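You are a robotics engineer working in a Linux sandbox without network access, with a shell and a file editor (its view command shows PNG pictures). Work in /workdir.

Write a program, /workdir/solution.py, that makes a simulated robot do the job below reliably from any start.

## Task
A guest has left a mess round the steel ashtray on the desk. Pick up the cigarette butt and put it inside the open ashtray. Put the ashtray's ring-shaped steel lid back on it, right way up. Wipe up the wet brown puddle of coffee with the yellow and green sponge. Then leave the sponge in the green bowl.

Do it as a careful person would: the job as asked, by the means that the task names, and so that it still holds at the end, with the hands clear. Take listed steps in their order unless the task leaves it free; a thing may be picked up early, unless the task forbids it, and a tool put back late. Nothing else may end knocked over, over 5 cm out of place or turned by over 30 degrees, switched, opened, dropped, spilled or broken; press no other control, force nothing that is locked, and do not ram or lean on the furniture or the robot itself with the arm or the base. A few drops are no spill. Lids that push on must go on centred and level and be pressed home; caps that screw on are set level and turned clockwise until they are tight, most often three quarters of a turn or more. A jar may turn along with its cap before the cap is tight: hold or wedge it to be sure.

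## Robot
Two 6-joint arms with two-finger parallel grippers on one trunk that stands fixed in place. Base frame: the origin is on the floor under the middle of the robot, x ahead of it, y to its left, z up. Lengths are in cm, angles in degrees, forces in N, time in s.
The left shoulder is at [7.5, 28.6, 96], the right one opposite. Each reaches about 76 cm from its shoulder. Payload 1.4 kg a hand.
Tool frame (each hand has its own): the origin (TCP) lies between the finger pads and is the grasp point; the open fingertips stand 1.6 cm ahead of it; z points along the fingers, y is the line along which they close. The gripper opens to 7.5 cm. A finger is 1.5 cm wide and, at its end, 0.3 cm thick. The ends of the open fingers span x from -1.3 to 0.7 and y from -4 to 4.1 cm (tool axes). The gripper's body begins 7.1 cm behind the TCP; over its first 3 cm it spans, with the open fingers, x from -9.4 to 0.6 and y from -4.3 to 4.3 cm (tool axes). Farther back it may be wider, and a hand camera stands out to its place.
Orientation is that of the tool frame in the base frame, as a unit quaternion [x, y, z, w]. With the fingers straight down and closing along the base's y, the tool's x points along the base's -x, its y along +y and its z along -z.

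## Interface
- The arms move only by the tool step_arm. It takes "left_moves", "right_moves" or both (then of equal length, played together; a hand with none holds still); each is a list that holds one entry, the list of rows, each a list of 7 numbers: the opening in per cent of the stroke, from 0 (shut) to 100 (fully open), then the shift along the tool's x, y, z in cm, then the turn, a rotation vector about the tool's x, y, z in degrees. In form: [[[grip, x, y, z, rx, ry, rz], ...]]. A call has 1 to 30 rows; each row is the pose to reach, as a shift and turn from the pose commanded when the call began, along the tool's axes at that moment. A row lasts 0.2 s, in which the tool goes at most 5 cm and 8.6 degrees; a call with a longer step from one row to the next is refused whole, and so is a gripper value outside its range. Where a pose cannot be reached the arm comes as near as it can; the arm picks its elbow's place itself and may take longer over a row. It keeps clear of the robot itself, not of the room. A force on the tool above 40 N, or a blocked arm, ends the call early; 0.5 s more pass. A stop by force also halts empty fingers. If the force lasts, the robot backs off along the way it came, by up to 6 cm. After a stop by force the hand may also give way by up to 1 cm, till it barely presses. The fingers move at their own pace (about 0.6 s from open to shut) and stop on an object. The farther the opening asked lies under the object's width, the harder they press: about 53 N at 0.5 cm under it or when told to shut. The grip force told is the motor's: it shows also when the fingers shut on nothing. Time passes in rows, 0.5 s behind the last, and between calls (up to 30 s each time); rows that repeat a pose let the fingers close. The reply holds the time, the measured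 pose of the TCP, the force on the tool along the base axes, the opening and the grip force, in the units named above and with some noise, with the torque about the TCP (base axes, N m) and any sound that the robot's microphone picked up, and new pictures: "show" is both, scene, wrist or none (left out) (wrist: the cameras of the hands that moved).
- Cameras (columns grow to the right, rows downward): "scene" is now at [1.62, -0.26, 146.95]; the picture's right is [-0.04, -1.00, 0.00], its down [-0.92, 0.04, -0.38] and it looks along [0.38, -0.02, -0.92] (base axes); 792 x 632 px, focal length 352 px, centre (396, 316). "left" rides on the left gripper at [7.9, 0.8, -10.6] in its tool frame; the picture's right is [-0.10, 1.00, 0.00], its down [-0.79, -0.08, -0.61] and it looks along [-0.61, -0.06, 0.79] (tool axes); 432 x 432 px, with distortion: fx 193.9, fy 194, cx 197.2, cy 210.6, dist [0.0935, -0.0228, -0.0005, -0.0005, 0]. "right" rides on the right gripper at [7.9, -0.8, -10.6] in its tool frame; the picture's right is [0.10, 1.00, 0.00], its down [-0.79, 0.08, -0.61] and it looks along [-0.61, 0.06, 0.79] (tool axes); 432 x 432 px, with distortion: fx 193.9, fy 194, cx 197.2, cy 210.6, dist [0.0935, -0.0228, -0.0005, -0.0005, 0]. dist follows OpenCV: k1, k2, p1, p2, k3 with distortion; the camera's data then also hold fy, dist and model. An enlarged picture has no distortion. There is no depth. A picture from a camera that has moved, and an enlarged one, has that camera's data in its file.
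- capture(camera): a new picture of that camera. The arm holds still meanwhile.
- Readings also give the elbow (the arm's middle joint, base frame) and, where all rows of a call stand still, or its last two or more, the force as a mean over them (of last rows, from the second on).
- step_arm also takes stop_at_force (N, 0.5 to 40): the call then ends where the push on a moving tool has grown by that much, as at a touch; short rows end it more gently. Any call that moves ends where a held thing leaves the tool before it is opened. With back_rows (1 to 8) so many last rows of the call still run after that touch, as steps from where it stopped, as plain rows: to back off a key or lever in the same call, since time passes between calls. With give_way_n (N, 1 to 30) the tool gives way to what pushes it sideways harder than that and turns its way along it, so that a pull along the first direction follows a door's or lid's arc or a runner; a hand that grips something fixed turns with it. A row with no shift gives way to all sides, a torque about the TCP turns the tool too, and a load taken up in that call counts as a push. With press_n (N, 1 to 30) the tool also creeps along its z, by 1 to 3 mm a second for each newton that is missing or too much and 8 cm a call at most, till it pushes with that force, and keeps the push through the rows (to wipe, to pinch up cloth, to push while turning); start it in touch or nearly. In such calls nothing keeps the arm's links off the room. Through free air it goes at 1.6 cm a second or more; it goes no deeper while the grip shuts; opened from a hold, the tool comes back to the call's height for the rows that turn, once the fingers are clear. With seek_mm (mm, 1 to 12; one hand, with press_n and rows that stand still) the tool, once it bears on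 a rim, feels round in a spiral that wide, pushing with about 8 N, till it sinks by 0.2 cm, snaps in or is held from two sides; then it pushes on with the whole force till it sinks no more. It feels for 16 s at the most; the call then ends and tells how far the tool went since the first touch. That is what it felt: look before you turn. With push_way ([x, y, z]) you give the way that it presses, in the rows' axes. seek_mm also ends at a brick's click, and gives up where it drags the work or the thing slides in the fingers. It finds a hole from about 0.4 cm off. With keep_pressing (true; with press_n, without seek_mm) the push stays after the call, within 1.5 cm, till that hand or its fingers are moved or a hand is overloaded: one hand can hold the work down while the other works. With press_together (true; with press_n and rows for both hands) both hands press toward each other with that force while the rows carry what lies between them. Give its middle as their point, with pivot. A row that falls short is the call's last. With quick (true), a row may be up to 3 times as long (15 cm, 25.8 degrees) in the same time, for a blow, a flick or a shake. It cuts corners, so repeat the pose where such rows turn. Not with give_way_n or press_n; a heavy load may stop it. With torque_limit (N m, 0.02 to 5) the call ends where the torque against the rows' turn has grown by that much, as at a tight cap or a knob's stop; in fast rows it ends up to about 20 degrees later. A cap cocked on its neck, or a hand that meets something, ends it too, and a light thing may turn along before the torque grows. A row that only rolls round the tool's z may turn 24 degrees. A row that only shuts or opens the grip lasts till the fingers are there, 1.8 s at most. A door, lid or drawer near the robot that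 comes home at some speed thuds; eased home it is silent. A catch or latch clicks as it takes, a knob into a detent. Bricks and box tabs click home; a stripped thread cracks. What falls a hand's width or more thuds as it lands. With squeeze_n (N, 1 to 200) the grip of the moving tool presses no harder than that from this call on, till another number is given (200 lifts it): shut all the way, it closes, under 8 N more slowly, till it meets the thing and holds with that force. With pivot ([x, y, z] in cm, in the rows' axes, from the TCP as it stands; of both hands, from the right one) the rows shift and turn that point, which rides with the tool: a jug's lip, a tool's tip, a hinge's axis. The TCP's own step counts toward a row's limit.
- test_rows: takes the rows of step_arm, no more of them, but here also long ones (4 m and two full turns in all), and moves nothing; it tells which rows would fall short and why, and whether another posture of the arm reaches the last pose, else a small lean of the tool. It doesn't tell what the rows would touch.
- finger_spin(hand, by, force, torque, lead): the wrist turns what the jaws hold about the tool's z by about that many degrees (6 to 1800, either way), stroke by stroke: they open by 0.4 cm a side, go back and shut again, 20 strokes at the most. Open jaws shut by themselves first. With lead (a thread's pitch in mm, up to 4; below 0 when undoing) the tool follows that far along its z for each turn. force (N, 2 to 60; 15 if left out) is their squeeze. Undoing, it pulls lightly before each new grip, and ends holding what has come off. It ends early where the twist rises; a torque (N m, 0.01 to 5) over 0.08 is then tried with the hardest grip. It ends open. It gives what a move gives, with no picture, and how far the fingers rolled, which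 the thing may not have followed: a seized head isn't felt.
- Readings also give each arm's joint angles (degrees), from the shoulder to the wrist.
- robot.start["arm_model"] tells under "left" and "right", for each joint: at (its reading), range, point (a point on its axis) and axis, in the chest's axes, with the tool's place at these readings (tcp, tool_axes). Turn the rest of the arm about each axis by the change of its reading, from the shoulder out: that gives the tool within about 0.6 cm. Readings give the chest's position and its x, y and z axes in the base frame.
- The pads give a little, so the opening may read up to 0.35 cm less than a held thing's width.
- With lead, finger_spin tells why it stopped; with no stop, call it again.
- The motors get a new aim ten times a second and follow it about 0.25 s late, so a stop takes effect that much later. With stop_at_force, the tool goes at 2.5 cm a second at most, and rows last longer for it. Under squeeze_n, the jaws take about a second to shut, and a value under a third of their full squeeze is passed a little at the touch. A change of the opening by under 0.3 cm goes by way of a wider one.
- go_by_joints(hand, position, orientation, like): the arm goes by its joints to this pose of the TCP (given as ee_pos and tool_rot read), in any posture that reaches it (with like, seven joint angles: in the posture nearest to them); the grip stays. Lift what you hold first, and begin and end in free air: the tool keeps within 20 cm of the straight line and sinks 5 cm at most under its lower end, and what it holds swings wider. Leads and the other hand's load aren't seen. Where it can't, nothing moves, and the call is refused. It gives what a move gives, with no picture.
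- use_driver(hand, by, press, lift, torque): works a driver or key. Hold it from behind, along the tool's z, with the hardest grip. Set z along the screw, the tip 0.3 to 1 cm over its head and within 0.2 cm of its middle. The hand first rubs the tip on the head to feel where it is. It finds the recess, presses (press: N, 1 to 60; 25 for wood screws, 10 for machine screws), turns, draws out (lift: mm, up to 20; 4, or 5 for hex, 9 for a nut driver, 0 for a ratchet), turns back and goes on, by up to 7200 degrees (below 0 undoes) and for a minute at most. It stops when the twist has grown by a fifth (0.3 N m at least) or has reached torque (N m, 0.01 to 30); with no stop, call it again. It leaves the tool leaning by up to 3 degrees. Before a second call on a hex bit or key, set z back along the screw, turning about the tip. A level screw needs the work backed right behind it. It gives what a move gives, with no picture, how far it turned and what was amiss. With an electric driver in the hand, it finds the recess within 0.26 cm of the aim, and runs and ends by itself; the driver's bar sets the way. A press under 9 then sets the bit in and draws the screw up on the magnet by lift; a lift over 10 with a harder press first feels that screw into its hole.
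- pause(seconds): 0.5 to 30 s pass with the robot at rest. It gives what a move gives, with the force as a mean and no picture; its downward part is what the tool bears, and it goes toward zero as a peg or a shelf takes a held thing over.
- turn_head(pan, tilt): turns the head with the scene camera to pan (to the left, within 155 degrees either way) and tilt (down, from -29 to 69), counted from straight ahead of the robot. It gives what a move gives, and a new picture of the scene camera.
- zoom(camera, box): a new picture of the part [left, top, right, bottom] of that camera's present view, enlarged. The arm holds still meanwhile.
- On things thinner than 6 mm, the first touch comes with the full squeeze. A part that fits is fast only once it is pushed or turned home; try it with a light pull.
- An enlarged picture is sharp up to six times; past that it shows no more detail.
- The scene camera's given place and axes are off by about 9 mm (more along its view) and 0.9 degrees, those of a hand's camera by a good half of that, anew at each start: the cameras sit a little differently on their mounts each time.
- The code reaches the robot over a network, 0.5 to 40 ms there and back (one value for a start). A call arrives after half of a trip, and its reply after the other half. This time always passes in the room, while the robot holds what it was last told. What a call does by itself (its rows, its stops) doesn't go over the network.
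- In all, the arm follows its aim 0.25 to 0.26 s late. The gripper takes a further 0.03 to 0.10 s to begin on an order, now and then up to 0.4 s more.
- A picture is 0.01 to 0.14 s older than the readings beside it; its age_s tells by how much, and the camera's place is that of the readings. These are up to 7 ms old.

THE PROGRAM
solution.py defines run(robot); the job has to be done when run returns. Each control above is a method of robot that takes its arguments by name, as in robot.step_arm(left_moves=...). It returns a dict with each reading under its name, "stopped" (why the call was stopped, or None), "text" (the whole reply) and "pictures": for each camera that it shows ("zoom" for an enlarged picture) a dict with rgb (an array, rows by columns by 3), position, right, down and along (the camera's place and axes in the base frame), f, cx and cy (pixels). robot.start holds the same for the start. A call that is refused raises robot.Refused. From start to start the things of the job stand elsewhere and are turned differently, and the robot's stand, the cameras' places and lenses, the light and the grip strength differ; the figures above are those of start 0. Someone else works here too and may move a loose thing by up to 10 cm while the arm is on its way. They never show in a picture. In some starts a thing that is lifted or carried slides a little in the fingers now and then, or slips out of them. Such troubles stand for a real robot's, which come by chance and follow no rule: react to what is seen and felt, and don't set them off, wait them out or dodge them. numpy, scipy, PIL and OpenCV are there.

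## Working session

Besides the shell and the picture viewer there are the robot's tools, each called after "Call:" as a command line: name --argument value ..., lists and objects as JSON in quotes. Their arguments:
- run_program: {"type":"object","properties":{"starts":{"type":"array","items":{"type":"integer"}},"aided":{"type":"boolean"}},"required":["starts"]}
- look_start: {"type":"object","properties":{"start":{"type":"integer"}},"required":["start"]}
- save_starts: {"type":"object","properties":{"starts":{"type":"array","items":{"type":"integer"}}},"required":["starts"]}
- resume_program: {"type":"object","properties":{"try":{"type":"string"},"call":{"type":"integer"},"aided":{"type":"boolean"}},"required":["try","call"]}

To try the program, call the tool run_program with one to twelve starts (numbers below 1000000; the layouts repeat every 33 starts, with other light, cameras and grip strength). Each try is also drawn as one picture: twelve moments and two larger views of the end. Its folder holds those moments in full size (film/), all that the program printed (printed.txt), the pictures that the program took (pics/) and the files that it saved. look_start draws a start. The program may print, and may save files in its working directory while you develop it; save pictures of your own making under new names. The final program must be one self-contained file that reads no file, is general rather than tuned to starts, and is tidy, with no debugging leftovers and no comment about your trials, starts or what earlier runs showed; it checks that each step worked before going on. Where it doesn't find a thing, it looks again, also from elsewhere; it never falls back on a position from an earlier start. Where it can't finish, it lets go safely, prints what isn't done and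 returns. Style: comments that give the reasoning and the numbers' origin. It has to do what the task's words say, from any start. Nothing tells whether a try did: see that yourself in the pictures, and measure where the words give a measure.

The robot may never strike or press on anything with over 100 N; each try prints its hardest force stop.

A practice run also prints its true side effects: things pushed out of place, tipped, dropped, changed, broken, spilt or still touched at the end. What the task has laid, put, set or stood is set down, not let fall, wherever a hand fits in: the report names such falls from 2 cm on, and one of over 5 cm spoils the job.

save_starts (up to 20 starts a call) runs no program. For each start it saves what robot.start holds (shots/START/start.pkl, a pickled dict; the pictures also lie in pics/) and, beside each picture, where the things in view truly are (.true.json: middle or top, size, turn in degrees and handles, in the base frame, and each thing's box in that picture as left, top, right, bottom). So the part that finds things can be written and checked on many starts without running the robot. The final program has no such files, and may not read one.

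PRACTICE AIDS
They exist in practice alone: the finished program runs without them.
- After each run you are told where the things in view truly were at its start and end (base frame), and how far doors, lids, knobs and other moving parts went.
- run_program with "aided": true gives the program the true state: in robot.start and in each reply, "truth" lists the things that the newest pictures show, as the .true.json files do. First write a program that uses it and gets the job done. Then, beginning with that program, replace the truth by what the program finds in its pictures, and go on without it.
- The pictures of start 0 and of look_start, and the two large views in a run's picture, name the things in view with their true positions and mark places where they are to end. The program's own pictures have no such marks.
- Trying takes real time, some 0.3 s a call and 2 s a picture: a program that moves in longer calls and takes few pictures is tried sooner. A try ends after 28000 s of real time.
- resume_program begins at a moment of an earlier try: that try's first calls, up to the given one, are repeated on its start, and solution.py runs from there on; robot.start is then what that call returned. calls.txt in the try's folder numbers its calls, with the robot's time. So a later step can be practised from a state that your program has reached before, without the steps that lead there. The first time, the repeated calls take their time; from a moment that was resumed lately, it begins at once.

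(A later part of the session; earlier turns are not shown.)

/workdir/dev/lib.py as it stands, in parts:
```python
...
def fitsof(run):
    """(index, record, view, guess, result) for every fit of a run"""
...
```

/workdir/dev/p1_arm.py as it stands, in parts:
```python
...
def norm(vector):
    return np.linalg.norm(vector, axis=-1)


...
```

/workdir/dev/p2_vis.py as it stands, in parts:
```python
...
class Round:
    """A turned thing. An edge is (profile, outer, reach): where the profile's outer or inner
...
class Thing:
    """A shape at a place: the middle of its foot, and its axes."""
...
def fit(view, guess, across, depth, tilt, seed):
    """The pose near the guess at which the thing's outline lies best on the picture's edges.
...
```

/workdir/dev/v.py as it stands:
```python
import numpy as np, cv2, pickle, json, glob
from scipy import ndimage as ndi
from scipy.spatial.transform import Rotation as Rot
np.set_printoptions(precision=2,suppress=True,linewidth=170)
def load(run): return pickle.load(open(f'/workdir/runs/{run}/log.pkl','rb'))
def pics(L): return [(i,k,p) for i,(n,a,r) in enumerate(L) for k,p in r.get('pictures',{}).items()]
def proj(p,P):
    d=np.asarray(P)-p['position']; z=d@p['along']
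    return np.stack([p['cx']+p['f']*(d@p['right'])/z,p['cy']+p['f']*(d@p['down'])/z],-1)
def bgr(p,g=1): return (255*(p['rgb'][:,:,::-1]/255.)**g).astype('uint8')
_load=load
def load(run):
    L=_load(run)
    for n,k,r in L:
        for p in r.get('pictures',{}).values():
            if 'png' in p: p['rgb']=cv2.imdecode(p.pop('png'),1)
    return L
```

```bash
cd /workdir/dev; cat p4_job.py; cat log.py; cat build.sh; cat mk_res.py; cat g.sh; cat ed.py
```

```text
# ---------------------------------------------------------------- the desk

# The part of the desk that the arms reach, in steps of about a pixel of the head's picture.
GRID = np.mgrid[27:80:0.35, -50:48:0.35, DESK:DESK + 1].transpose(1, 2, 3, 0)[:, :, 0]
SEAT = 2.55    # the seated lid's foot over the ashtray's: its skirt reaches 0.85 cm below the rim
LEVEL = 3.5    # degrees; a lid that has caught on the rim stands at 6 or more


class Desk:
    """Where the things are, in the head camera's frame."""

    def __init__(self, robot):
        self.head = HeadCamera(robot)
        self.hands = [Hand(robot, name) for name in ("left", "right")]
        self.things = {}      # by shape
        self.spill = None     # points of the puddle as it was before any wiping
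        self.fresh = False    # whether the hands have done nothing since the last survey

    def __getitem__(self, shape):
        if shape not in self.things:
            raise Trouble("a thing was not found")
        return self.things[shape]

    def holder(self, shape):
        return next((hand for hand in self.hands if hand.load and hand.load.shape is shape), None)

    def without(self, *shapes):
        """All that lies on the desk but these."""
        return [thing for shape, thing in self.things.items() if shape not in shapes and not self.holder(shape)]

    def empty_hands(self, but=()):
        """Sets down on the desk what the hands hold."""
        for hand in self.hands:
            if hand.load and hand.load.shape not in but:
                self.fresh = False
                hand.put_down(self.without())
                hand.park(self.without())

    def lookouts(self):
        """Cameras to search with, each brought into place when its turn comes."""
        for tilt in (55, 62):
            self.head.point(0, tilt)
            yield self.head
        for hand in self.hands[::-1]:
            for x, y, yaw in () if hand.load else ((36, 15, 0), (50, 36, -60)):
                hand.travel(np.array([x, hand.side * y, DESK + 18]), tool_axes(hand.side * yaw, 0), self.without())
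                yield hand.camera
            hand.park(self.without())

    def survey(self, needed):
        """Finds all things anew, looking on from elsewhere while a needed one is missing."""
        def complete():
            return all(shape in self.things or self.holder(shape) for shape in needed)

        if self.fresh and complete():
            return
        for hand, other in (self.hands, self.hands[::-1]):
            hand.park(self.without())
            if not hand.camera.calibrated:    # most of a shift is the head camera's error, which the hands share
                hand.camera.shift = at_height(other.camera.shift, 0)
        before, self.things = self.things, {shape: t for shape, t in self.things.items() if shape is PUDDLE}
        for camera in self.lookouts():
            self.search(camera, before.get(ASHTRAY), needed)
            if complete():
                break
        for hand in self.hands:
            if not hand.load:
                hand.park(self.without())
        self.fresh = True

    def search(self, camera, ashtray, needed):
        """Adds what this camera finds. The ashtray is as last seen, for the lid may hide it now."""
        wide = camera.look(GRID.reshape(-1, 3))
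        wide.balance(GRID[40:110:4, 40:-40:4].reshape(-1, 3))
        found = {}
        # An ashtray's outline also fits the lid, so the lid is found first and its place then ruled out.
        for shape in (BOWL, LID, ASHTRAY, SPONGE) + (BUTT,) * (BUTT in needed):
            if shape not in self.things and not self.holder(shape):
                thing = self.find(camera, wide, shape, [t for s, t in {**self.things, **found}.items() if s in (BOWL, LID, ASHTRAY)])
                if thing:
                    found[shape] = thing
        heights = [found[shape].foot[2] for shape in (LID, ASHTRAY, BOWL) if shape in found]
        if camera is self.head and not camera.advance and heights:
            # The things' known sizes tell how far off the desk is, and so where the camera sits along its view.
            camera.advance = (DESK - np.mean(heights[:2])) / wide.axes[2, 2]
            note('advance', camera.advance)
            return self.search(camera, ashtray, needed)
        for shape, thing in found.items():
            self.things[shape] = camera.slid_to(thing, DESK, upright=shape is not BOWL)    # it may stand on a cloth's edge
        if LID in found:
            self.place_lid(camera, found[LID], self.things.get(ASHTRAY) or ashtray)
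        if BUTT in found and ASHTRAY in self.things:
            if apart(camera.slid_to(found[BUTT], DESK + ASHTRAY.height), self[ASHTRAY]) < ASHTRAY.radius + 0.3:
                self.things[BUTT] = Thing(BUTT, self[ASHTRAY].foot)    # it shows through the opening
        if PUDDLE in needed and PUDDLE not in self.things:
            self.find_puddle(camera, wide)

    @staticmethod
    def find(camera, wide, shape, taken):
        if shape in (BUTT, SPONGE):
            guesses = (find_butts if shape is BUTT else find_sponges)(wide, DESK)[:3]
        else:
            guesses = [guess for guess in likely_places(wide, shape, GRID) if all(apart(guess, t) > 6 for t in taken)]
        best = None
        for across, tilt in ((0.5, 3), (1.5, 12)):
            for guess in guesses:
                found = camera.measure(guess, across, 2, tilt)
                if found and (shape is BUTT or found.score > 0.62):
                    return found
                if found and found.score > (best.score if best else 0.5):    # other things score up to 0.45
                    best = found
        return best or (Thing(SPONGE, guesses[0].foot, guesses[0].axes) if shape is SPONGE and guesses else None)

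    def place_lid(self, camera, lid, ashtray):
        """A lid at the ashtray may sit on it, or lean on it, and hide it."""
        seated = camera.slid_to(lid, DESK + SEAT)
        if lid.tilt < LEVEL:
            if ASHTRAY not in self.things and ashtray and (apart(seated, ashtray) < 2 or lid.foot[2] > DESK + 0.8):
                self.things[LID], self.things[ASHTRAY] = seated, Thing(ASHTRAY, at_height(seated.foot, DESK))
        elif ashtray and apart(seated, ashtray) < LID.radius + ASHTRAY.radius + 1:
            lid = camera.measure(lid, 0.4, 1, 4) or lid
            # Tipped away from the ashtray by over 15 degrees, it reaches the desk; else it has caught on the rim.
            leans = lid.tilt > 15 and (seated.foot - ashtray.foot)[:2] @ lid.axes[:2, 2] > 0
            rise = LID.radius * np.sin(np.radians(lid.tilt)) if leans else SEAT + 0.5
            self.things[LID] = camera.slid_to(lid, DESK + rise, upright=False)
            peeping = leans and camera.measure(ashtray, 0.8, 0.05, 0.3, [self[LID]])
            self.things[ASHTRAY] = camera.slid_to(peeping, DESK) if peeping else ashtray

    def find_puddle(self, camera, wide):
        puddle = next((patch for patch in find_puddles(wide, DESK) if norm(GRID - patch.middle).min() < 1), None)
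        if puddle:
            view = camera.look(surroundings(puddle.border, 5))
            near = GRID[norm(GRID - puddle.middle) < puddle.length / 2 + 5]
            self.spill = np.vstack([puddle.middle, near[self.tint(view, near) > 0.4]])
            self.things[PUDDLE] = Thing(PUDDLE, puddle.middle)

    def tint(self, view, points):
        """Log red/blue of the desk at these points; nan where a thing hides it."""
        for thing in self.without(PUDDLE):
            view.hide(surroundings(thing.body, 0.8))
        for hand in self.hands:
            if hand.load:
                view.hide(surroundings(hand.held.body - hand.camera.shift, 2.5))
        _, warm, yellow = view.colours()
        return np.where(view.sample(1 - view.hidden, points), view.sample(cv2.GaussianBlur(warm + yellow, (0, 0), 4), points), np.nan)

    def coffee_left(self):
        """Points of the puddle's place that are still browner than the desk round it, and drops near it."""
        near = GRID[norm(GRID - self[PUDDLE].foot) < 14]
        distance = norm(near[:, None] - self.spill).min(axis=1)
        tint = self.tint(self.head.look(surroundings(self.spill, 6)), near)
        tint -= np.nanmedian(tint[(distance > 1) & (distance < 3)])
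        note('film', np.nanpercentile(tint[distance == 0], [5, 50, 95, 100]) * 100, np.nanpercentile(tint[(distance > 1) & (distance < 6)], [0, 5, 95, 100]) * 100)
        # Shadows and grain vary the clean desk's tint by up to 0.03.
        return near[(tint > np.where(distance < 1, 0.04, 0.25)) & (distance < 6)]


# ---------------------------------------------------------------- the steps

def cheapest(options):
    """Of tuples that begin with a cost, the one that costs least."""
    return min(options, key=lambda option: option[0], default=(np.inf,))


def choose(options):
    cost, *choice = cheapest(options)
    note('cost', cost)
    if cost == np.inf:
        raise Trouble("out of reach")
    return choice


def ways_to_hold(hand, feet, things, pitches=(0,)):
    """Headings and pitches with which the hand's load can have its foot at each of these places."""
    for aside in range(-60, 61, 10):
        for pitch in pitches:
            yaw = hand.azimuth(feet[0]) + aside
            cost = max(hand.cost(*hand.carrying(foot, yaw, pitch), hand.width, things) for foot in feet)
            yield cost + (aside / 60) ** 2 + (pitch / 12) ** 2, yaw, pitch


class Step:
    def __init__(self, desk):
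        self.desk = desk


class BinButt(Step):
    name, needs = "the butt is not in the ashtray", (BUTT, ASHTRAY)

    def is_done(self):
        return not self.desk.holder(BUTT) and apart(self.desk[BUTT], self.desk[ASHTRAY]) < 1

    def ways_in(self, hand):
        """Ways to bring the fingertips down to the ashtray's floor."""
        floor = self.desk[ASHTRAY].foot
        for aside in (-30, -15, 0, 15, 30):
            for lean in range(0, 55, 5):
                axes = tool_axes(hand.azimuth(floor) + aside, lean)
                cost = hand.cost(floor + UP - axes @ TIPS, axes, 1, self.desk.without(BUTT), ASHTRAY)
                yield cost + hand.strain(floor + 6 * UP - axes @ TIPS, axes) + (aside / 60) ** 2 + (lean / 60) ** 2, axes

    def grasps(self):
        """Ways to pinch the butt. A little askew will do, as it swings round between the fingers."""
        butt, things = self.desk[BUTT], self.desk.without(BUTT)
        for hand in self.desk.hands:
            later = cheapest(self.ways_in(hand))[0]
            for askew, flip, lean, opening in product((-24, -12, 0, 12, 24), (0, 180), range(0, 45, 5), (3.2, 2.2, 1.5)):
                yaw = butt.yaw + askew + flip
                axes = tool_axes(yaw, lean)
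                if gaps(butt.foot + np.outer([-0.5, 0.5], opening * axes[:, 1]), things).min() < 0:
                    continue    # a finger would come down in or on another thing
                dislike = (askew / 25) ** 2 + (lean / 30) ** 2 + (wrap(yaw - hand.azimuth(butt.foot)) / 200) ** 2 - opening / 2
                yield hand.cost(butt.foot - axes @ TIPS, axes, opening, things) + later + dislike, hand, axes, opening

    def pick(self):
        butt = self.desk[BUTT]
        hand, axes, opening = choose(self.grasps())
        note('plan butt', hand.name, opening, hand.joints_for(butt.foot - axes @ TIPS, axes))
        hand.approach(butt.foot + 6 * UP - axes @ TIPS, axes, opening, self.desk.without())
        seen = hand.sight(butt, 1.2)
        hand.move(seen.foot + 3 * UP - axes @ TIPS, axes, pace=1)
        seen, height = hand.sight(butt, 0.7), 1.6
        for _ in range(4):
            position = seen.foot - axes @ TIPS
            hand.move(position + height * UP, axes, pace=0.6)
            if not hand.lower(position - 2.5 * UP, axes):
                raise Trouble("the fingers did not meet the desk")
            # The butt is too small to tell its distance, but the touch has told the desk's height.
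            hand.camera.shift[2] = hand.tips[2] - butt.foot[2]
            seen, height = hand.sight(butt, 0.7), 1.0
            off = seen.foot - hand.tips
            note('butt off', off, off @ axes[:, 1], wrap(seen.yaw - yaw_of(axes[:, 1]) - 90, 180))
            if abs(wrap(seen.yaw - yaw_of(axes[:, 1]), 180)) < 50:
                raise Trouble("the butt has been turned")
            if norm(off) < 0.7:
                hand.take(seen, 0, 14, 0.3, 1.6)
                return hand
            hand.move(hand.position + 1.5 * UP, axes, pace=0.6)
        raise Trouble("the fingers did not get round the butt")

    def act(self):
        hand, ashtray = self.desk.holder(BUTT) or self.pick(), self.desk[ASHTRAY]
        axes, = choose(self.ways_in(hand))
        hand.travel(ashtray.foot + hand.camera.shift + 6.5 * UP - axes @ TIPS, axes, self.desk.without())
        seen = hand.sight(ashtray, 1.2, level=True)
        hand.move(seen.foot + 4.5 * UP - axes @ TIPS, axes, pace=1)
        seen = hand.sight(ashtray, 0.4)
        position = seen.foot - axes @ hand.load.foot
        position[2] = seen.foot[2] + 0.6 - (hand.load.body @ axes.T)[:, 2].min()
        hand.move(position + UP, axes, pace=0.8)
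        hand.lower(position, axes)
        hand.release()
        hand.move(position + 5 * UP, axes, pace=1.5)


class PutLidOn(Step):
    name, needs = "the lid is not on the ashtray", (LID, ASHTRAY)
    RING = 3.5    # the radius midway across the ring, which is 3.1 cm wide

    def is_done(self):
        if not self.desk.holder(LID):
            note('lid on?', self.desk[LID].foot - self.desk[ASHTRAY].foot, self.desk[LID].tilt)
        return not self.desk.holder(LID) and apart(self.desk[LID], self.desk[ASHTRAY]) < 1 and self.desk[LID].tilt < LEVEL

    @staticmethod
    def headings(hand, grasp, lean, opening, lid, things):
        for aside in range(-90, 91, 15):
            axes = levelling(lid.axes[:, 2]).T @ tool_axes(hand.azimuth(lid.foot) - grasp[1] + aside, lean)
            position = lid.foot - axes @ grasp
            cost = hand.cost(position, axes, opening, things, ASHTRAY) + hand.strain(position + 5 * UP, axes)
            yield cost + (aside / 90) ** 2, axes

    def grasps(self):
        """Ways to pinch the ring, one finger in its hole, at a lean that also serves over the ashtray.

        Opened by 5.8 cm, that finger is in the middle of the hole; 4.4 cm get past a rim that lies under it.
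        The lid had best stick out towards the robot's middle, where the head can see it, and at
        leans over 35 degrees the hand's camera sees it nearly edge on.
        """
        desk = self.desk
        for hand, side, lean in product(desk.hands, (-1, 1), range(20, 48, 3)):
            grasp = TIPS + [0, self.RING * side, 0]
            later, _ = cheapest(self.headings(hand, grasp, lean, 5.8, desk[ASHTRAY].moved(SEAT * UP), desk.without(LID, ASHTRAY, BUTT)))
            dislike = (lean / 60) ** 2 + (max(0, lean - 35) / 12) ** 2 + (side == hand.side)
< truncated lines 287-316 >
...  """
        guess = hand.held.moved(-hand.camera.shift)
        found = self.desk.head.measure(guess, unsure, 0.3, 1)
        if found is None:
            return None
        found = self.desk.head.slid_to(found, guess.foot[2])
        hand.camera.shift = hand.held.crown - found.crown
        note('offset', found.foot - self.desk[ASHTRAY].foot, 'was', guess.foot - self.desk[ASHTRAY].foot)
        return apart(found, self.desk[ASHTRAY])

    def act(self):
        desk = self.desk
        hand = desk.holder(LID)
        if not hand:
            hand = self.pick()
            if apart(desk[LID], desk[ASHTRAY]) < LID.radius + ASHTRAY.radius - 1:
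                return    # it has hidden the ashtray, which therefore needs a fresh look first
        yaw, _ = choose(ways_to_hold(hand, [desk[ASHTRAY].foot + SEAT * UP], desk.without(ASHTRAY, BUTT)))

        def over_rim(gap):
            return hand.carrying(desk[ASHTRAY].crown + hand.camera.shift + gap * UP, yaw)

        hand.travel(*over_rim(3.8), desk.without(), pace=2)
        hand.check_load()
        self.off_centre(hand, 1.2)
        hand.move(*over_rim(3.2), pace=0.6)
        height = hand.camera.shift[2]
        hand.sight(desk[ASHTRAY], 0.6)
        hand.camera.shift[2] = (hand.camera.shift[2] + height) / 2    # this look and that at the lid are equally sure of it
        ashtray = desk.head.measure(desk[ASHTRAY], 0.6, 0.05, 0.3, [hand.held.moved(-hand.camera.shift)])
        if ashtray and apart(ashtray, desk[ASHTRAY]) > 0.25:
            desk.things[ASHTRAY] = desk.head.slid_to(ashtray, DESK)
        self.off_centre(hand, 0.6)
        hand.move(*over_rim(0.5), pace=0.5)
        hand.check_load()
        for _ in range(4):    # the lid has about 0.3 cm of play on the rim
            if (self.off_centre(hand, 0.4) or norm((hand.position - over_rim(0.5)[0])[:2])) < 0.15:
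                break
            hand.settle(*over_rim(0.5), within=0.1)
        position, axes = over_rim(SEAT - ASHTRAY.height)
        hand.move(position, axes, pace=0.25)
        note('down', hand.position - position, hand.force)
        hand.move(position - 0.6 * UP, axes, pace=0.25)
        note('down', hand.position - position, hand.force)
        hand.release()
        hand.move(hand.position + 4 * UP, axes, pace=1)


class SpongeStep(Step):
    BITE = 1.3    # the fingertips' height over the sponge's underside, so that they stay off the desk
    PITCHES = range(0, 30, 4)

    def grasps(self):
        """Ways to grip the sponge across, at a lean that also reaches the puddle and the bowl."""
        desk = self.desk

        def strain(foot, pitch):
            axes = tool_axes(hand.azimuth(foot), lean + pitch)
            return hand.strain(foot + self.BITE * UP - axes @ TIPS, axes) + (pitch / 12) ** 2

        for hand, lean in product(desk.hands, range(10, 47, 3)):
            later = min(strain(desk[BOWL].crown + 4 * UP, pitch) for pitch in self.PITCHES)
            if PUDDLE in self.needs:
                later += strain(desk[PUDDLE].foot + 2 * heading(hand.azimuth(desk[PUDDLE].foot)), 0)
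            for yaw in (desk[SPONGE].yaw, desk[SPONGE].yaw + 180):
                axes = tool_axes(yaw, lean)
                now = hand.cost(desk[SPONGE].foot + self.BITE * UP - axes @ TIPS, axes, STROKE, desk.without(SPONGE, PUDDLE))
                yield now + later + (lean / 60) ** 2, hand, yaw, lean

    def pick(self):
        sponge = self.desk[SPONGE]
        hand, yaw, lean = choose(self.grasps())
        axes = tool_axes(yaw, lean)
        note('plan sponge', hand.name, lean, hand.joints_for(sponge.foot - axes @ TIPS, axes))
        hand.approach(sponge.foot + 8 * UP - axes @ TIPS, axes, STROKE, self.desk.without())
        for height, unsure in ((5.2, 1.2), (4.2, 0.4)):
            seen = hand.sight(sponge, unsure, level=True)
            sponge = Thing(SPONGE, sponge.foot, seen.axes)
            axes = tool_axes(yaw + wrap(seen.yaw - yaw, 180), lean)
            position = seen.foot - axes @ TIPS
            hand.move(position + height * UP, axes, pace=1)
        hand.settle(position + 4.0 * UP, axes, 0.3)
        hand.move(position + 2.6 * UP, axes, pace=0.6)
        hand.lower(position + self.BITE * UP, axes)
        seen = hand.sight(sponge, 0.4)
        off = seen.foot - hand.tips
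        note('sponge off', off)
        if norm(off[:2]) > 1.2 or off[2] < -self.BITE - 0.6:
            raise Trouble("the fingers did not get round the sponge")
        hand.take(sponge.moved(hand.camera.shift), 3.6, 20, 3.0, 5.5)    # squeezed so far, it holds with 8 N
        hand.move(hand.position + 2.5 * UP, pace=0.8)
        return hand


class Wipe(SpongeStep):
    name, needs = "the coffee is not wiped up", (SPONGE, PUDDLE, BOWL)
    dry = False

    def is_done(self):
        return self.dry

    def patterns(self, hand, wet, margin):
        """Lanes of strokes across the sponge's length that cover the wet points and stop short of other things."""
        things, parts = self.desk.without(PUDDLE), hand.parts(hand.width)
        for aside in range(-60, 61, 15):
            yaw = hand.azimuth(wet.mean(axis=0)) + aside
            frame, (offset, axes) = turn(yaw * UP), hand.carrying(np.zeros(3), yaw)
            low, high = (wet @ frame).min(axis=0), (wet @ frame).max(axis=0)
            inset = min(2.5, (high[0] - low[0]) / 2 - 0.7)
            lanes = [[foot for foot in (frame @ [along, across, DESK] for across in np.arange(low[1] - 2, high[1] + 2.4, 0.5))
                      if hand.strain(foot + offset, axes) < 6 and gaps(foot + offset + parts @ axes.T, things).min() > margin]
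                     for along in np.linspace(low[0] + inset, high[0] - inset, int((high[0] - low[0] - 2 * inset) / 4) + 2)]
            lanes = [lane for lane in lanes if len(lane) > 3 and norm(lane[-1] - lane[0]) < 0.5 * len(lane) - 0.25]
            if lanes:
                feet = np.vstack(lanes)
                covered = (abs((wet[:, None] - feet) @ frame) < [3.5, 1.2, 1]).all(axis=2).any(axis=1)
                strain = max(hand.strain(foot + offset, axes) for foot in feet)
                yield 30 * (1 - covered.mean()) + strain + (aside / 60) ** 2, yaw, [(lane[0], lane[-1]) for lane in lanes]

    def wipe(self, hand, wet, margin):
        yaw, lanes = choose(self.patterns(hand, wet, margin))
        offset, axes = hand.carrying(hand.camera.shift, yaw)
        hand.travel(lanes[0][0] + offset + 2.5 * UP, axes, self.desk.without())
        hand.move(lanes[0][0] + offset + 1.5 * UP, axes, pace=1)
        if not hand.lower(lanes[0][0] + offset - 2.5 * UP, axes, step=0.4):
            raise Trouble("the sponge did not meet the desk")
        depth = hand.command[0][2] - 0.3    # the soft arm then presses with about 4 N
        lag, stray = 0.5, 0.8 * heading(yaw)
        for ends in lanes:
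            for start, end in (ends, ends[::-1]) * 2:
                # Drag leaves the sponge behind its command, and pressing pushes it outward,
                # so each stroke makes up for what the last one missed.
                way = (end - start) / norm(end - start)
                aim = at_height(end + offset + lag * way - stray, depth)
                stroke = np.linspace(hand.command[0], aim, int(norm(aim - hand.command[0]) / 1.3) + 2)[1:]
                hand.play([hand.joints_for(point, axes) for point in stroke], rest=0)
                lag = np.clip((aim - hand.position) @ way, 0, 2.5)
                stray = np.clip((hand.position - aim) @ heading(yaw), 0, 2) * heading(yaw)
                note('  stroke', lag, hand.position - end - offset, hand.force)
        hand.move(hand.position + 3 * UP, axes, pace=1)

    def act(self):
        hand, wet = self.desk.holder(SPONGE) or self.pick(), self.desk.spill
        self.wipe(hand, wet, 2)    # the first round leaves a film too faint to rely on seeing
        for margin in (2, 1.2, 0.6):
            self.wipe(hand, wet, margin)
            hand.park(self.desk.without())
            wet = self.desk.coffee_left()
            self.dry = len(wet) < 3
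            if self.dry:
                return


class StowSponge(SpongeStep):
    name, needs = "the sponge is not in the bowl", (SPONGE, BOWL)

    def is_done(self):
        """Its green top shows in the middle of the bowl's opening."""
        if self.desk.holder(SPONGE):
            return False
        sponge = self.desk.head.slid_to(self.desk[SPONGE], DESK + BOWL.height - SPONGE.height)
        note('sponge in?', sponge.foot - self.desk[BOWL].foot)
        return apart(sponge, self.desk[BOWL]) < 2

    def act(self):
        hand, bowl = self.desk.holder(SPONGE) or self.pick(), self.desk[BOWL]
        yaw, pitch = choose(ways_to_hold(hand, [bowl.crown + 4 * UP, bowl.crown - 4 * UP], self.desk.without(BOWL), self.PITCHES))

        def over_rim(gap):
            return hand.carrying(bowl.crown + hand.camera.shift + gap * UP, yaw, pitch)

        hand.travel(*over_rim(4), self.desk.without())
        hand.sight(bowl, 1.2)
        hand.move(*over_rim(3.2), pace=1)
        hand.sight(bowl, 0.3)
        position, axes = over_rim(1.5)
        hand.move(position, axes, pace=0.6)
        hand.settle(position, axes, within=0.25)
        hand.move(*over_rim(0), pace=0.4)
        # The sponge's corners slide down the wall. Deeper than this, the opened fingers would meet the rim.
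        position[2] = (bowl.crown + hand.camera.shift - axes @ TIPS)[2] + 2.5 * axes[2, 2]
        hand.lower(position, axes, force=5, step=0.4)
        note('stowed', pitch, hand.held.foot - hand.camera.shift - bowl.foot, hand.position - position)
        if hand.position[2] > position[2] + 1.5:
            raise Trouble("the sponge caught on the bowl's rim")
        hand.release()
        hand.move(hand.position + 6 * UP, pace=0.6)


def achieve(step, robot):
    """Does the step until a fresh look shows it done; False if it still is not after several goes."""
    desk, goes = step.desk, 15
    for go in range(goes + 1):
        try:
            desk.empty_hands(but=step.needs)
            desk.survey(step.needs)
            if step.is_done():
                return True
            if go < goes:
                desk.fresh = False
                step.act()
        except (Trouble, robot.Refused) as trouble:
            note('TROUBLE', trouble)
            desk.fresh = False
            with suppress(Trouble, robot.Refused):
                for hand in desk.hands:
                    if not hand.parked:
                        hand.recover()
                if go % 5 == 4:    # the way a thing is held may be what is wrong
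                    desk.empty_hands()
    return False


def run(robot):
    desk = Desk(robot)
    steps = [BinButt(desk), PutLidOn(desk), Wipe(desk), StowSponge(desk)]
    undone = []
    for step in steps + [steps[1]]:    # the lid is checked once more, as the sponge has worked next to it
        if step not in undone and not achieve(step, robot):
            undone.append(step)
            print("Not done:", step.name)
    with suppress(Trouble, robot.Refused):
        desk.empty_hands()


_run = run
def overlay(view, thing):
    P,T=thing.shape.outline(thing.axes.T@(view.origin-thing.foot)); uv=view.pixels(thing.foot+P@thing.axes.T)*2+.5
    im=cv2.resize((255*(view.rgb[:,:,::-1]/255.)**.7).astype('uint8'),None,fx=2,fy=2,interpolation=cv2.INTER_CUBIC)
    cs=cv2.findContours(view.hidden,cv2.RETR_LIST,cv2.CHAIN_APPROX_SIMPLE)[0]; cv2.drawContours(im,[c*2 for c in cs],-1,(255,128,0),2)
    for u in np.clip(uv,-5000,5000): cv2.circle(im,(int(round(u[0])),int(round(u[1]))),3,(0,0,255),-1)
    cv2.putText(im,'%.2f'%thing.score,(im.shape[1]-160,50),0,1.8,(0,255,0),3)
    return im
def run(robot):
    import pickle, traceback, builtins, time
    log=[('start',{},robot.start)]; out=open('notes.txt','w'); fits=[]; truth={}
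    np.set_printoptions(precision=2,suppress=True,linewidth=200)
    names={id(LID):'corner ashtray lid',id(ASHTRAY):'corner ashtray',id(BOWL):'slop bowl',id(SPONGE):'sponge',id(BUTT):'cigarette butt'}
    class P:
        start=robot.start; Refused=robot.Refused
        def __getattr__(s,n):
            def f(**k):
                r=getattr(robot,n)(**k); log.append((n,k,r))
                for t in r.get('truth') or []: truth[t['name']]=t
                return r
            return f
    def note(*a): builtins.print(len(log)-1,*[round(float(x),2) if isinstance(x,(float,np.floating)) else x for x in a],file=out,flush=True)
    def pr(*a): note('PRINT',*a); builtins.print(*a)
    def show(view,thing,guess,prior):
        n=names[id(thing.shape)]; t=truth.get(n)
        note('  fit',len(fits),n.split()[-1],'hand' if view.rgb.shape[1]==432 else 'head',thing.foot,'n',np.degrees(thing.axes[:2,2]),'d',thing.foot-guess.foot,'s',thing.score,*(('true',t['centre'],t.get('tilt')) if t else ()))
        cv2.imwrite('fit%03d.jpg'%len(fits),overlay(view,thing),[1,80])
        fits.append(dict(call=len(log)-1,name=n,origin=view.origin,axes=view.axes,white=view.white.copy(),hidden=cv2.imencode('.png',view.hidden)[1],guess=(guess.foot,guess.axes),prior=prior,result=(thing.foot,thing.axes,thing.score),truth=t))
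    globals().update(note=note,print=pr,show=show)
    try: _run(P())
    except Exception as e: note(traceback.format_exc()); builtins.print('CRASH',repr(e))
    finally:
        note('cpu',time.process_time())
        for n,k,r in log:
            for p in r.get('pictures',{}).values(): p['png']=cv2.imencode('.png',p.pop('rgb'))[1]
        pickle.dump(log,open('log.pkl','wb')); pickle.dump(fits,open('fits.pkl','wb'))
cd /workdir/dev; cat p1_arm.py p2_vis.py p3_hand.py p4_job.py $1 log.py > ../solution.py; python3 -m py_compile ../solution.py
import sys
run,adv,ash,step=sys.argv[1:5]
open('x_res.py','w').write('''

def run(robot):
    import pickle
    s = pickle.load(open('/workdir/runs/%s/log.pkl','rb'))[0][2]
    for p in s['pictures'].values(): p['rgb']=cv2.imdecode(p.pop('png'),1)
    robot.start = s
    desk = Desk(robot)
    desk.head.advance = %s
    desk.things[ASHTRAY] = Thing(ASHTRAY, [%s, 75])
    for h in desk.hands:
        h.parked = True; h.reading = robot.pause(seconds=0.5); h.command = h.read_pose()
        h.reading = robot.go_by_joints(hand=h.name, position=(h.position+[0,0,1]).tolist(), orientation=h.reading[h.name+'_tool_rot']); h.command=(h.command[0]+[0,0,1],h.command[1])
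    print(achieve(%s(desk), robot))
'''%(run,adv,ash,step))
for r in "$@"; do echo "== $r"; grep 'TROUBLE\|STOP\|plan\|film\|stowed\|in?\|down\|Error\|cpu\|PRINT' /workdir/runs/$r/notes.txt | cut -c1-130; done
def sub(f,*pairs):
    s=open('/workdir/dev/'+f).read()
    for a,b in zip(pairs[::2],pairs[1::2]):
        assert s.count(a)==1,(f,s.count(a),a)
        s=s.replace(a,b)
    open('/workdir/dev/'+f,'w').write(s)
def between(f,a,b,new):
    s=open('/workdir/dev/'+f).read(); assert s.count(a)==1,(f,s.count(a),a)
    i=s.index(a); j=s.index(b,i) if b else len(s)
    open('/workdir/dev/'+f,'w').write(s[:i]+new+s[j:])
```

```bash
cd /workdir/dev; sed -n 258,325p p4_job.py; cat lib.py; cat b13.py; ls /workdir/runs | tail -30
```

```text
class PutLidOn(Step):
    name, needs = "the lid is not on the ashtray", (LID, ASHTRAY)
    RING = 3.5    # the radius midway across the ring, which is 3.1 cm wide

    def is_done(self):
        if not self.desk.holder(LID):
            note('lid on?', self.desk[LID].foot - self.desk[ASHTRAY].foot, self.desk[LID].tilt)
        return not self.desk.holder(LID) and apart(self.desk[LID], self.desk[ASHTRAY]) < 1 and self.desk[LID].tilt < LEVEL

    @staticmethod
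    def headings(hand, grasp, lean, opening, lid, things):
        for aside in range(-90, 91, 15):
            axes = levelling(lid.axes[:, 2]).T @ tool_axes(hand.azimuth(lid.foot) - grasp[1] + aside, lean)
            position = lid.foot - axes @ grasp
            cost = hand.cost(position, axes, opening, things, ASHTRAY) + hand.strain(position + 5 * UP, axes)
            yield cost + (aside / 90) ** 2, axes

    def grasps(self):
        """Ways to pinch the ring, one finger in its hole, at a lean that also serves over the ashtray.

        Opened by 5.8 cm, that finger is in the middle of the hole; 4.4 cm get past a rim that lies under it.
        The lid had best stick out towards the robot's middle, where the head can see it, and at
        leans over 35 degrees the hand's camera sees it nearly edge on.
        """
        desk = self.desk
        for hand, side, lean in product(desk.hands, (-1, 1), range(20, 48, 3)):
            grasp = TIPS + [0, self.RING * side, 0]
            later, _ = cheapest(self.headings(hand, grasp, lean, 5.8, desk[ASHTRAY].moved(SEAT * UP), desk.without(LID, ASHTRAY, BUTT)))
            dislike = (lean / 60) ** 2 + (max(0, lean - 35) / 12) ** 2 + (side == hand.side)
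            for opening in (5.8, 4.4):
                now, axes = cheapest(self.headings(hand, grasp, lean, opening, desk[LID], desk.without(LID, BUTT)))
                yield now + later + dislike - opening / 3, hand, grasp, axes, opening

    def pick(self):
        lid = self.desk[LID]
        hand, grasp, axes, opening = choose(self.grasps())
        note('plan lid', hand.name, grasp, hand.joints_for(lid.foot - axes @ grasp, axes))
        hand.approach(lid.foot + 6 * UP - axes @ grasp, axes, opening, self.desk.without())
        for height, unsure in ((3, 1.2), (2, 0.4)):
            position = hand.sight(lid, unsure, level=True).foot - axes @ grasp
            hand.move(position + height * lid.axes[:, 2], axes, pace=0.8)
        hand.settle(position + 2 * lid.axes[:, 2], axes, 0.3)
        hand.move(position + 0.8 * lid.axes[:, 2], axes, pace=0.6)
        hand.lower(position + 0.15 * lid.axes[:, 2], axes, step=0.2)
        seen = hand.sight(lid, 0.4)
        off = (seen.foot - hand.position - hand.axes @ grasp) @ lid.axes
        note('lid off', off)
        if norm(off[:2]) > 1 or off[2] < -0.7:    # the skirt is 0.9 cm high
            raise Trouble("the fingers did not get round the lid's ring")
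        hand.take(seen, 0, 50, 2.5, 3.9)
        hand.move(hand.position + 2 * UP, pace=0.8)
        hand.check_load()
        return hand

    def off_centre(self, hand, unsure):
        """How far the held lid is off the ashtray's axis; None if the head does not see it.

        The lid hides the rim from the hand's camera, but the head has seen the rim and now sees the lid.
        """
        guess = hand.held.moved(-hand.camera.shift)
        found = self.desk.head.measure(guess, unsure, 0.3, 1)
        if found is None:
            return None
        found = self.desk.head.slid_to(found, guess.foot[2])
        hand.camera.shift = hand.held.crown - found.crown
        note('offset', found.foot - self.desk[ASHTRAY].foot, 'was', guess.foot - self.desk[ASHTRAY].foot)
        return apart(found, self.desk[ASHTRAY])

import builtins
builtins.note=lambda *a:None
builtins.show=lambda *a:None
import os
src=''.join(open('/workdir/dev/'+f).read() for f in ('p1_arm.py','p2_vis.py','p3_hand.py','p4_job.py') if os.path.exists('/workdir/dev/'+f))
exec(compile(src+'\nrun=None\n'+open('/workdir/dev/log.py').read(),'sol','exec'))
from v import load,pics,bgr
from mont import mont
import pickle,glob,sys
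SH={'corner ashtray lid':LID,'corner ashtray':ASHTRAY,'slop bowl':BOWL,'sponge':SPONGE,'cigarette butt':BUTT}
def viewof(p,white=None): return View(p,*Camera.given_pose(p),np.zeros(2,np.float32) if white is None else white)
def loud(): builtins.note=lambda *a:print(*[round(float(x),2) if isinstance(x,(float,np.floating)) else x for x in a])
def fitsof(run):
    """(index, record, view, guess, result) for every fit of a run"""
    L=load(run); F=pickle.load(open('/workdir/runs/%s/fits.pkl'%run,'rb')); P={i:p for i,k,p in pics(L) if k=='zoom'}
    for n,f in enumerate(F):
        p=P[f['call']]
        v=View(p,f['origin'],f['axes'],f['white']); v.hidden=cv2.imdecode(f['hidden'],0)
        s=SH[f['name']]
        yield n,f,v,Thing(s,*f['guess']),Thing(s,*f['result'])
from lib import *
np.set_printoptions(precision=2,suppress=True,linewidth=200)
U=Round(5.05,1.5,[([(5.03,1.48)],True,180),([(4.96,0.6),(4.0,0.08)],True,60),([(2.13,-0.03),(2.09,0.32),(1.96,0.66)],False,180)])
ims=[]
for run,ids in (('021_start50',(11,17,20,22,25,28,33,34,35,36,37,38,41)),):
    for n,f,v,g,r in fitsof(run):
        if n in ids or (n>45 and f['name'].endswith('lid') and v.rgb.shape[1]>500 and r.score>.5 and f['prior'][1]==2 and n<160):
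            a=max((fit(v,Thing(LID,r.foot),.5,1,4,s) for s in (0,)),key=lambda t:t.score); b=fit(v,Thing(U,r.foot),.5,1,4,0)
            print(n,v.rgb.shape[1],f['truth']['centre'],f['truth']['tilt'],'LID %.2f'%a.score,a.foot,'UP %.2f'%b.score,b.foot,'%.1f'%b.tilt)
            if n in (17,25,33,35,37,38): ims.append(cv2.resize(overlay(v,b),(520,int(520*v.rgb.shape[0]/v.rgb.shape[1])))[:415])
        if n>160: break
cv2.imwrite('a.png',np.vstack([np.hstack(ims[:3]),np.hstack(ims[3:])]))
018_start13
018_start16
018_start17
018_start18
018_start19
018_start9
019_start11
020_start33
020_start34
020_start35
020_start36
020_start37
020_start38
020_start39
020_start40
020_start41
020_start43
020_start44
020_start47
021_start36
021_start38
021_start41
021_start42
021_start45
021_start46
021_start48
021_start49
021_start50
021_start51
021_start52
```

```bash
cd /workdir/runs/021_start50; grep -n 'advance' notes.txt; sed -n '/plan lid/,$p' notes.txt | cut -c1-200 | head -60; sed -n 80,100p calls.txt | cut -c1-160
```

```text
7:9 advance 0.93
76 plan lid right [0.45 3.5  1.6 ] [40.91 48.33 85.3  31.05 -1.07 -0.77]
78   fit 20 lid hand [38.45  1.97 74.83] n [-2.15 -1.38] d [ 0.33  0.34 -0.16] s 0.72 true [37.7, 1.6, 75.7] 0
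78 sight [38.15  1.77 74.84] shift [-0.42 -0.59 -0.16] sag [ 1.62 -2.13 -0.04]
80   fit 21 lid hand [38.15  1.79 74.77] n [-0.78 -0.31] d [ 0.01  0.02 -0.07] s 0.72 true [37.7, 1.6, 75.7] 0
80 sight [38.09  1.77 74.79] shift [-0.48 -0.59 -0.21] sag [ 1.88 -1.33 -0.06]
83    lower 77.2 [ 0.01 -0.05 77.32] [1.41 0.86 1.43]
84    lower 77.0 [ 0.06 -0.05 77.13] [-0.59 -0.46  2.26]
85    lower 76.8 [ 0.07 -0.05 76.94] [-0.29  0.08  1.54]
86    lower 76.6 [ 0.02 -0.06 76.65] [-0.25 -0.73  1.98]
87    lower 76.4 [ 0.03 -0.05 76.6 ] [-1.26 -1.14  3.7 ]
88    lower 76.2 [ 0.02 -0.04 76.59] [-1.6  -1.63  5.28]
89   fit 22 lid hand [38.13  1.76 74.78] n [ 0.63 -0.36] d [ 0.04 -0.   -0.01] s 0.63 true [37.7, 1.6, 75.7] 0
89 sight [38.13  1.76 74.78] shift [-0.42 -0.6  -0.22] sag [ 1.88 -1.33 -0.06]
89 lid off [ 0.02  0.03 -0.16]
90 take 3.32 [40.31 -0.93 76.55] [-1.97 -1.66  3.87]
92   fit 23 lid hand [38.41  1.88 76.49] n [ 1.7  -0.86] d [0.36 0.19 0.07] s 0.66 true [37.9, 1.8, 77.4] 1
92 load [0.09 3.36 1.79] [-0.35 -0.03 -0.94] 3.32
92 cost 0.0
93 STOP stopped in row 6 (right hand): the held thing left the tool; the commanded pose is now the 0.02 39.3 [-0.31 -0.79 -3.18]
93 TROUBLE stopped in row 6 (right hand): the held thing left the tool; the commanded pose is now the measured one
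100   fit 24 bowl head [68.55 21.4  75.94] n [-1.25 -2.18] d [-0.8  -0.35  0.94] s 0.86 true [68.0, 20.7, 78.9] 2
101   fit 25 lid head [44.08  6.72 73.62] n [-1.69 -1.39] d [ 0.63  0.02 -1.38] s 0.58 true [42.7, 5.9, 75.7] 180
102   fit 26 lid head [ 53.85 -27.52  73.09] n [-4.73  2.9 ] d [ 1.3  -0.97 -1.91] s 0.37 true [42.7, 5.9, 75.7] 180
103   fit 27 lid head [41.59 24.22 74.05] n [5.23 2.29] d [-0.11 -0.68 -0.95] s 0.17 true [42.7, 5.9, 75.7] 180
104   fit 28 lid head [44.24  6.74 73.35] n [-12.33  -4.05] d [ 0.79  0.04 -1.65] s 0.6 true [42.7, 5.9, 75.7] 180
105   fit 29 lid head [ 52.32 -26.73  73.46] n [  9.98 -12.98] d [-0.23 -0.18 -1.54] s 0.38 true [42.7, 5.9, 75.7] 180
106   fit 30 lid head [41.5  24.2  74.24] n [ 8.49 -1.06] d [-0.2  -0.7  -0.76] s 0.23 true [42.7, 5.9, 75.7] 180
107   fit 31 ashtray head [ 51.49 -26.25  74.61] n [-0.32 -0.65] d [-0.01 -0.05 -0.39] s 0.75 true [50.6, -27.0, 76.7] 0
108   fit 32 sponge head [40.97 23.59 75.02] n [-0.48 -0.39] d [-0.05 -0.09  0.02] s 0.9 true [40.1, 22.9, 76.6] None
108 lid on? [-8.21 32.62  0.  ] 0.0
108 cost -1.82
108 plan lid right [0.45 3.5  1.6 ] [41.37 58.83 65.45 37.07 -1.83 -0.43]
110   fit 33 lid hand [42.96  5.76 74.8 ] n [ 0.11 -3.4 ] d [ 0.39 -0.12  0.02] s 0.58 true [42.7, 5.9, 75.7] 180
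110 sight [42.98  5.29 74.65] shift [-0.01 -1.19 -0.35] sag [-0.78  0.79 -0.06]
112   fit 34 lid hand [42.97  5.18 74.41] n [-1.69  0.41] d [-0.01 -0.11 -0.24] s 0.54 true [42.7, 5.9, 75.7] 180
112 sight [42.82  5.21 74.49] shift [-0.17 -1.27 -0.51] sag [ 0.62  1.82 -0.05]
115    lower 76.71 [-0.03 -0.06 76.81] [ 0.38 -0.47  1.81]
116    lower 76.51 [-0.06 -0.11 76.65] [0.73 0.3  1.34]
117    lower 76.31 [-0.05 -0.11 76.61] [-0.99 -1.35  2.96]
118    lower 76.11 [-0.05 -0.12 76.6 ] [-1.61 -1.68  3.84]
119    lower 75.91 [-0.03 -0.12 76.61] [-1.64 -1.27  4.98]
120   fit 35 lid hand [42.84  5.52 74.4 ] n [0.71 0.21] d [ 0.02  0.31 -0.09] s 0.44 true [42.7, 5.9, 75.7] 180
120 sight [42.84  5.52 74.4 ] shift [-0.13 -0.95 -0.6 ] sag [ 0.62  1.82 -0.05]
120 lid off [ 0.04  0.42 -0.55]
121 take 3.12 [45.18  2.3  76.6 ] [-2.6  -2.48  3.92]
123   fit 36 lid hand [43.12  5.15 75.38] n [ 0.62 -1.58] d [ 0.45 -0.16 -0.43] s 0.46 true [42.9, 4.9, 77.1] 179
123 load [0.35 3.57 2.65] [-0.33 -0.04 -0.94] 3.12
123 cost 0.0
126   fit 37 lid hand [ 50.43 -27.35  81.87] n [3.34 3.22] d [-0.48 -0.35  0.3 ] s 0.39 true [50.7, -27.1, 83.5] 178
126 load [0.73 3.25 2.21] [-0.39  0.01 -0.92] 3.1
127   fit 38 lid head [ 50.89 -26.03  82.66] n [3.66 1.84] d [0.33 0.37 0.19] s 0.36 true [50.7, -27.1, 83.5] 178
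129   fit 39 ashtray hand [ 50.32 -27.3   74.71] n [3.51 3.46] d [-0.75 -0.2   0.31] s 0.62 true [50.6, -27.0, 76.7] 0
129 sight [ 50.32 -27.3   74.71] shift [-0.67 -0.95 -0.3 ] sag [ 0.62  1.82 -0.05]
130   fit 40 ashtray head [ 51.21 -26.12  75.  ] n [ 0.04 -0.34] d [ 0.01  0.03 -0.  ] s 0.66 true [50.6, -27.0, 76.7] 0
131   fit 41 lid head [ 51.08 -25.9   81.01] n [-0.19  1.37] d [-0.4   0.17 -0.07] s 0.41 true [51.0, -26.9, 82.3] 177
133   fit 42 lid hand [ 50.29 -27.12  78.54] n [2.12 0.28] d [-0.05 -0.11  0.11] s 0.44 true [50.5, -26.9, 80.2] 177
133 load [0.74 3.15 2.08] [-0.41  0.01 -0.91] 3.1
134   fit 43 lid head [ 50.44 -25.81  78.92] n [2.5  1.15] d [-0.52  0.36 -0.08] s 0.43 true [50.5, -26.9, 80.2] 177
140   fit 44 lid head [ 50.78 -25.84  79.1 ] n [-2.04  1.89] d [-0.46  0.27  0.08] s 0.44 true [50.7, -26.9, 80.2] 175
141 down [-0.11  0.07  0.32] [ 0.34 -0.19  4.1 ]
80 99.3 s zoom
81 101.0 s step_arm
82 102.6 s step_arm
83 103.7 s step_arm
84 104.9 s step_arm
85 106.0 s step_arm
86 107.2 s step_arm
87 108.3 s step_arm
88 109.5 s step_arm
89 109.5 s zoom
90 112.4 s step_arm
91 114.2 s step_arm
92 114.2 s zoom
93 116.9 s step_arm
94 118.4 s pause
95 120.6 s step_arm
96 122.7 s step_arm
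97 126.5 s step_arm
98 127.5 s turn_head
99 127.6 s zoom
100 128.2 s zoom
```

```bash
cd /workdir/dev; mkdir -p old3; cp p*.py log.py old3/; nproc; cat > b14.py <<'EOF'
from lib import *
from multiprocessing import Pool
np.set_printoptions(precision=2,suppress=True,linewidth=200)
U=Round(5.05,1.5,[([(5.03,1.48)],True,180),([(4.96,0.6),(4.0,0.08)],True,60),([(2.13,-0.03),(2.09,0.32),(1.96,0.66)],False,180)])
def one(run):
    out=[]
    try:
      for n,f,v,g,r in fitsof(run):
        if not f['name'].endswith('lid') or r.score<.45 or not f['truth']: continue
        head=v.rgb.shape[1]>500
        if head and f['prior'][1]!=2: continue
        if not head and f['prior'][0]==0.5: continue
        b=fit(v,Thing(U,r.foot,r.axes),.5,1,4,0)
        out.append((run,n,head,f['prior'][0],f['truth']['tilt'],f['truth']['centre'][2],r.score,b.score,norm(v.origin-r.foot)))
    except Exception as e: print(run,e)
    return out
runs=[os.path.basename(r) for p in ('012','014','018','020','021') for r in sorted(glob.glob('/workdir/runs/%s_*'%p))]
with Pool(4) as p: R=sum(p.map(one,runs),[])
pickle.dump(R,open('b14.pkl','wb'))
for head in (True,False):
  for up in (False,True):
    S=[r for r in R if r[2]==head and (r[4]>90)==up]
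    d=np.array([r[7]-r[6] for r in S])
    print('head' if head else 'hand','upturned' if up else 'upright',len(S),np.percentile(d,[0,5,50,95,100]))
    for i in (np.argsort(d)[:4] if up else np.argsort(-d)[:4]): print('   ',S[i][:6],np.array(S[i][6:]))
EOF
time OMP_NUM_THREADS=1 python3 b14.py
```

```text
2
head upright 381 [-0.28 -0.21 -0.15 -0.04  0.12]
    ('014_start11', 25, True, 0.5, 26, 77.9) [ 0.5   0.62 86.05]
    ('014_start11', 35, True, 0.5, 26, 77.9) [ 0.51  0.62 86.1 ]
    ('012_start4', 72, True, 0.5, 25, 77.8) [ 0.45  0.54 92.69]
    ('014_start11', 56, True, 0.5, 26, 77.8) [ 0.48  0.56 83.94]
head upturned 22 [0.03 0.04 0.12 0.2  0.2 ]
    ('021_start50', 147, True, 1.5, 173, 79.0) [ 0.6   0.62 90.4 ]
    ('021_start50', 72, True, 1.5, 176, 79.0) [ 0.58  0.62 90.37]
    ('021_start50', 28, True, 1.5, 180, 75.7) [ 0.6   0.65 84.92]
    ('021_start50', 227, True, 1.5, 180, 75.7) [ 0.53  0.59 97.03]
hand upright 213 [-0.32 -0.25 -0.19 -0.09  0.03]
    ('020_start36', 51, False, 0.4, 11, 78.8) [ 0.47  0.5  16.8 ]
    ('020_start36', 59, False, 0.4, 11, 78.8) [ 0.48  0.47 17.54]
    ('012_start4', 24, False, 0.4, 23, 81.9) [ 0.5   0.46 16.69]
    ('012_start4', 25, False, 1, 23, 81.9) [ 0.5   0.44 18.78]
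hand upturned 18 [0.09 0.09 0.17 0.27 0.28]
    ('021_start50', 178, False, 1.2, 179, 79.0) [ 0.64  0.73 19.15]
    ('021_start50', 128, False, 1.2, 175, 78.9) [ 0.58  0.67 19.18]
    ('021_start50', 204, False, 1.2, 179, 79.0) [ 0.62  0.72 19.11]
    ('021_start50', 33, False, 1.2, 180, 75.7) [ 0.58  0.7  19.55]
real	2m11.264s
user	3m51.379s
sys	0m15.687s
```

```bash
cd /workdir/dev; sed -e 's/if head and f\[.prior.\]\[1\]!=2: continue/if head: continue/' -e 's/f\[.prior.\]\[0\]==0.5: continue/f["prior"][0]!=0.5: continue/' -e 's/r.score<.45/r.score<.3/' -e 's/for head in (True,False)/for head in (False,)/' -e 's/b14.pkl/b15.pkl/' b14.py > b15.py; time OMP_NUM_THREADS=1 python3 b15.py; python3 - <<'EOF'
import pickle
R=pickle.load(open('/workdir/dev/b14.pkl','rb'))
for r in R:
    if not r[2] and r[4]>90: print(r[1:6],'%.2f %.2f'%r[6:8])
s=pickle.load(open('/workdir/runs/021_start50/log.pkl','rb'))[0][2]
for h in ('left','right'): print(s['arm_model'][h]['range'], s['arm_model'][h]['at'])
EOF
```

```text
hand upright 127 [-0.26 -0.23 -0.15 -0.07 -0.01]
    ('018_start9', 18, False, 0.5, 0, 83.2) [ 0.53  0.52 15.84]
    ('018_start11', 63, False, 0.5, 6, 82.3) [ 0.52  0.51 15.46]
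    ('018_start11', 68, False, 0.5, 4, 79.5) [ 0.53  0.5  15.36]
    ('021_start46', 18, False, 0.5, 1, 83.0) [ 0.44  0.41 13.99]
hand upturned 22 [0.2  0.21 0.27 0.34 0.37]
    ('021_start50', 131, False, 0.5, 176, 80.5) [ 0.44  0.64 15.01]
    ('021_start50', 106, False, 0.5, 176, 80.4) [ 0.46  0.68 15.87]
    ('021_start50', 207, False, 0.5, 175, 80.6) [ 0.44  0.66 14.67]
    ('021_start50', 89, False, 0.5, 174, 79.8) [ 0.45  0.67 15.8 ]
(33, False, 1.2, 180, 75.7) 0.58 0.70
(34, False, 0.4, 180, 75.7) 0.54 0.70
(54, False, 1.2, 176, 78.9) 0.58 0.74
(55, False, 0.4, 176, 78.9) 0.47 0.73
(77, False, 1.2, 176, 79.0) 0.59 0.74
(78, False, 0.4, 176, 79.0) 0.55 0.75
(79, False, 0.4, 176, 79.0) 0.45 0.72
(103, False, 1.2, 177, 78.8) 0.60 0.74
(104, False, 0.4, 177, 78.8) 0.53 0.70
(128, False, 1.2, 175, 78.9) 0.58 0.67
(129, False, 0.4, 175, 78.9) 0.46 0.67
(152, False, 1.2, 173, 79.0) 0.50 0.78
(153, False, 0.4, 173, 79.0) 0.51 0.73
(178, False, 1.2, 179, 79.0) 0.64 0.73
(179, False, 0.4, 179, 79.0) 0.52 0.73
(204, False, 1.2, 179, 79.0) 0.62 0.72
(205, False, 0.4, 179, 79.0) 0.56 0.71
(206, False, 0.4, 179, 79.0) 0.48 0.65
[[-148.0, 173.0], [-88.0, 118.0], [0.0, 0.0], [2.0, 175.0], [-88.0, 88.0], [2.0, 178.0], [-118.0, 118.0]] [39.95, 8.53, 0.0, 88.15, 83.12, 89.65, 39.81]
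[[-148.0, 173.0], [-88.0, 118.0], [0.0, 0.0], [2.0, 175.0], [-88.0, 88.0], [2.0, 178.0], [-118.0, 118.0]] [40.37, 9.49, 0.0, 87.1, 83.22, 89.61, 40.27]
real	0m43.326s
user	1m16.164s
sys	0m4.521s
```

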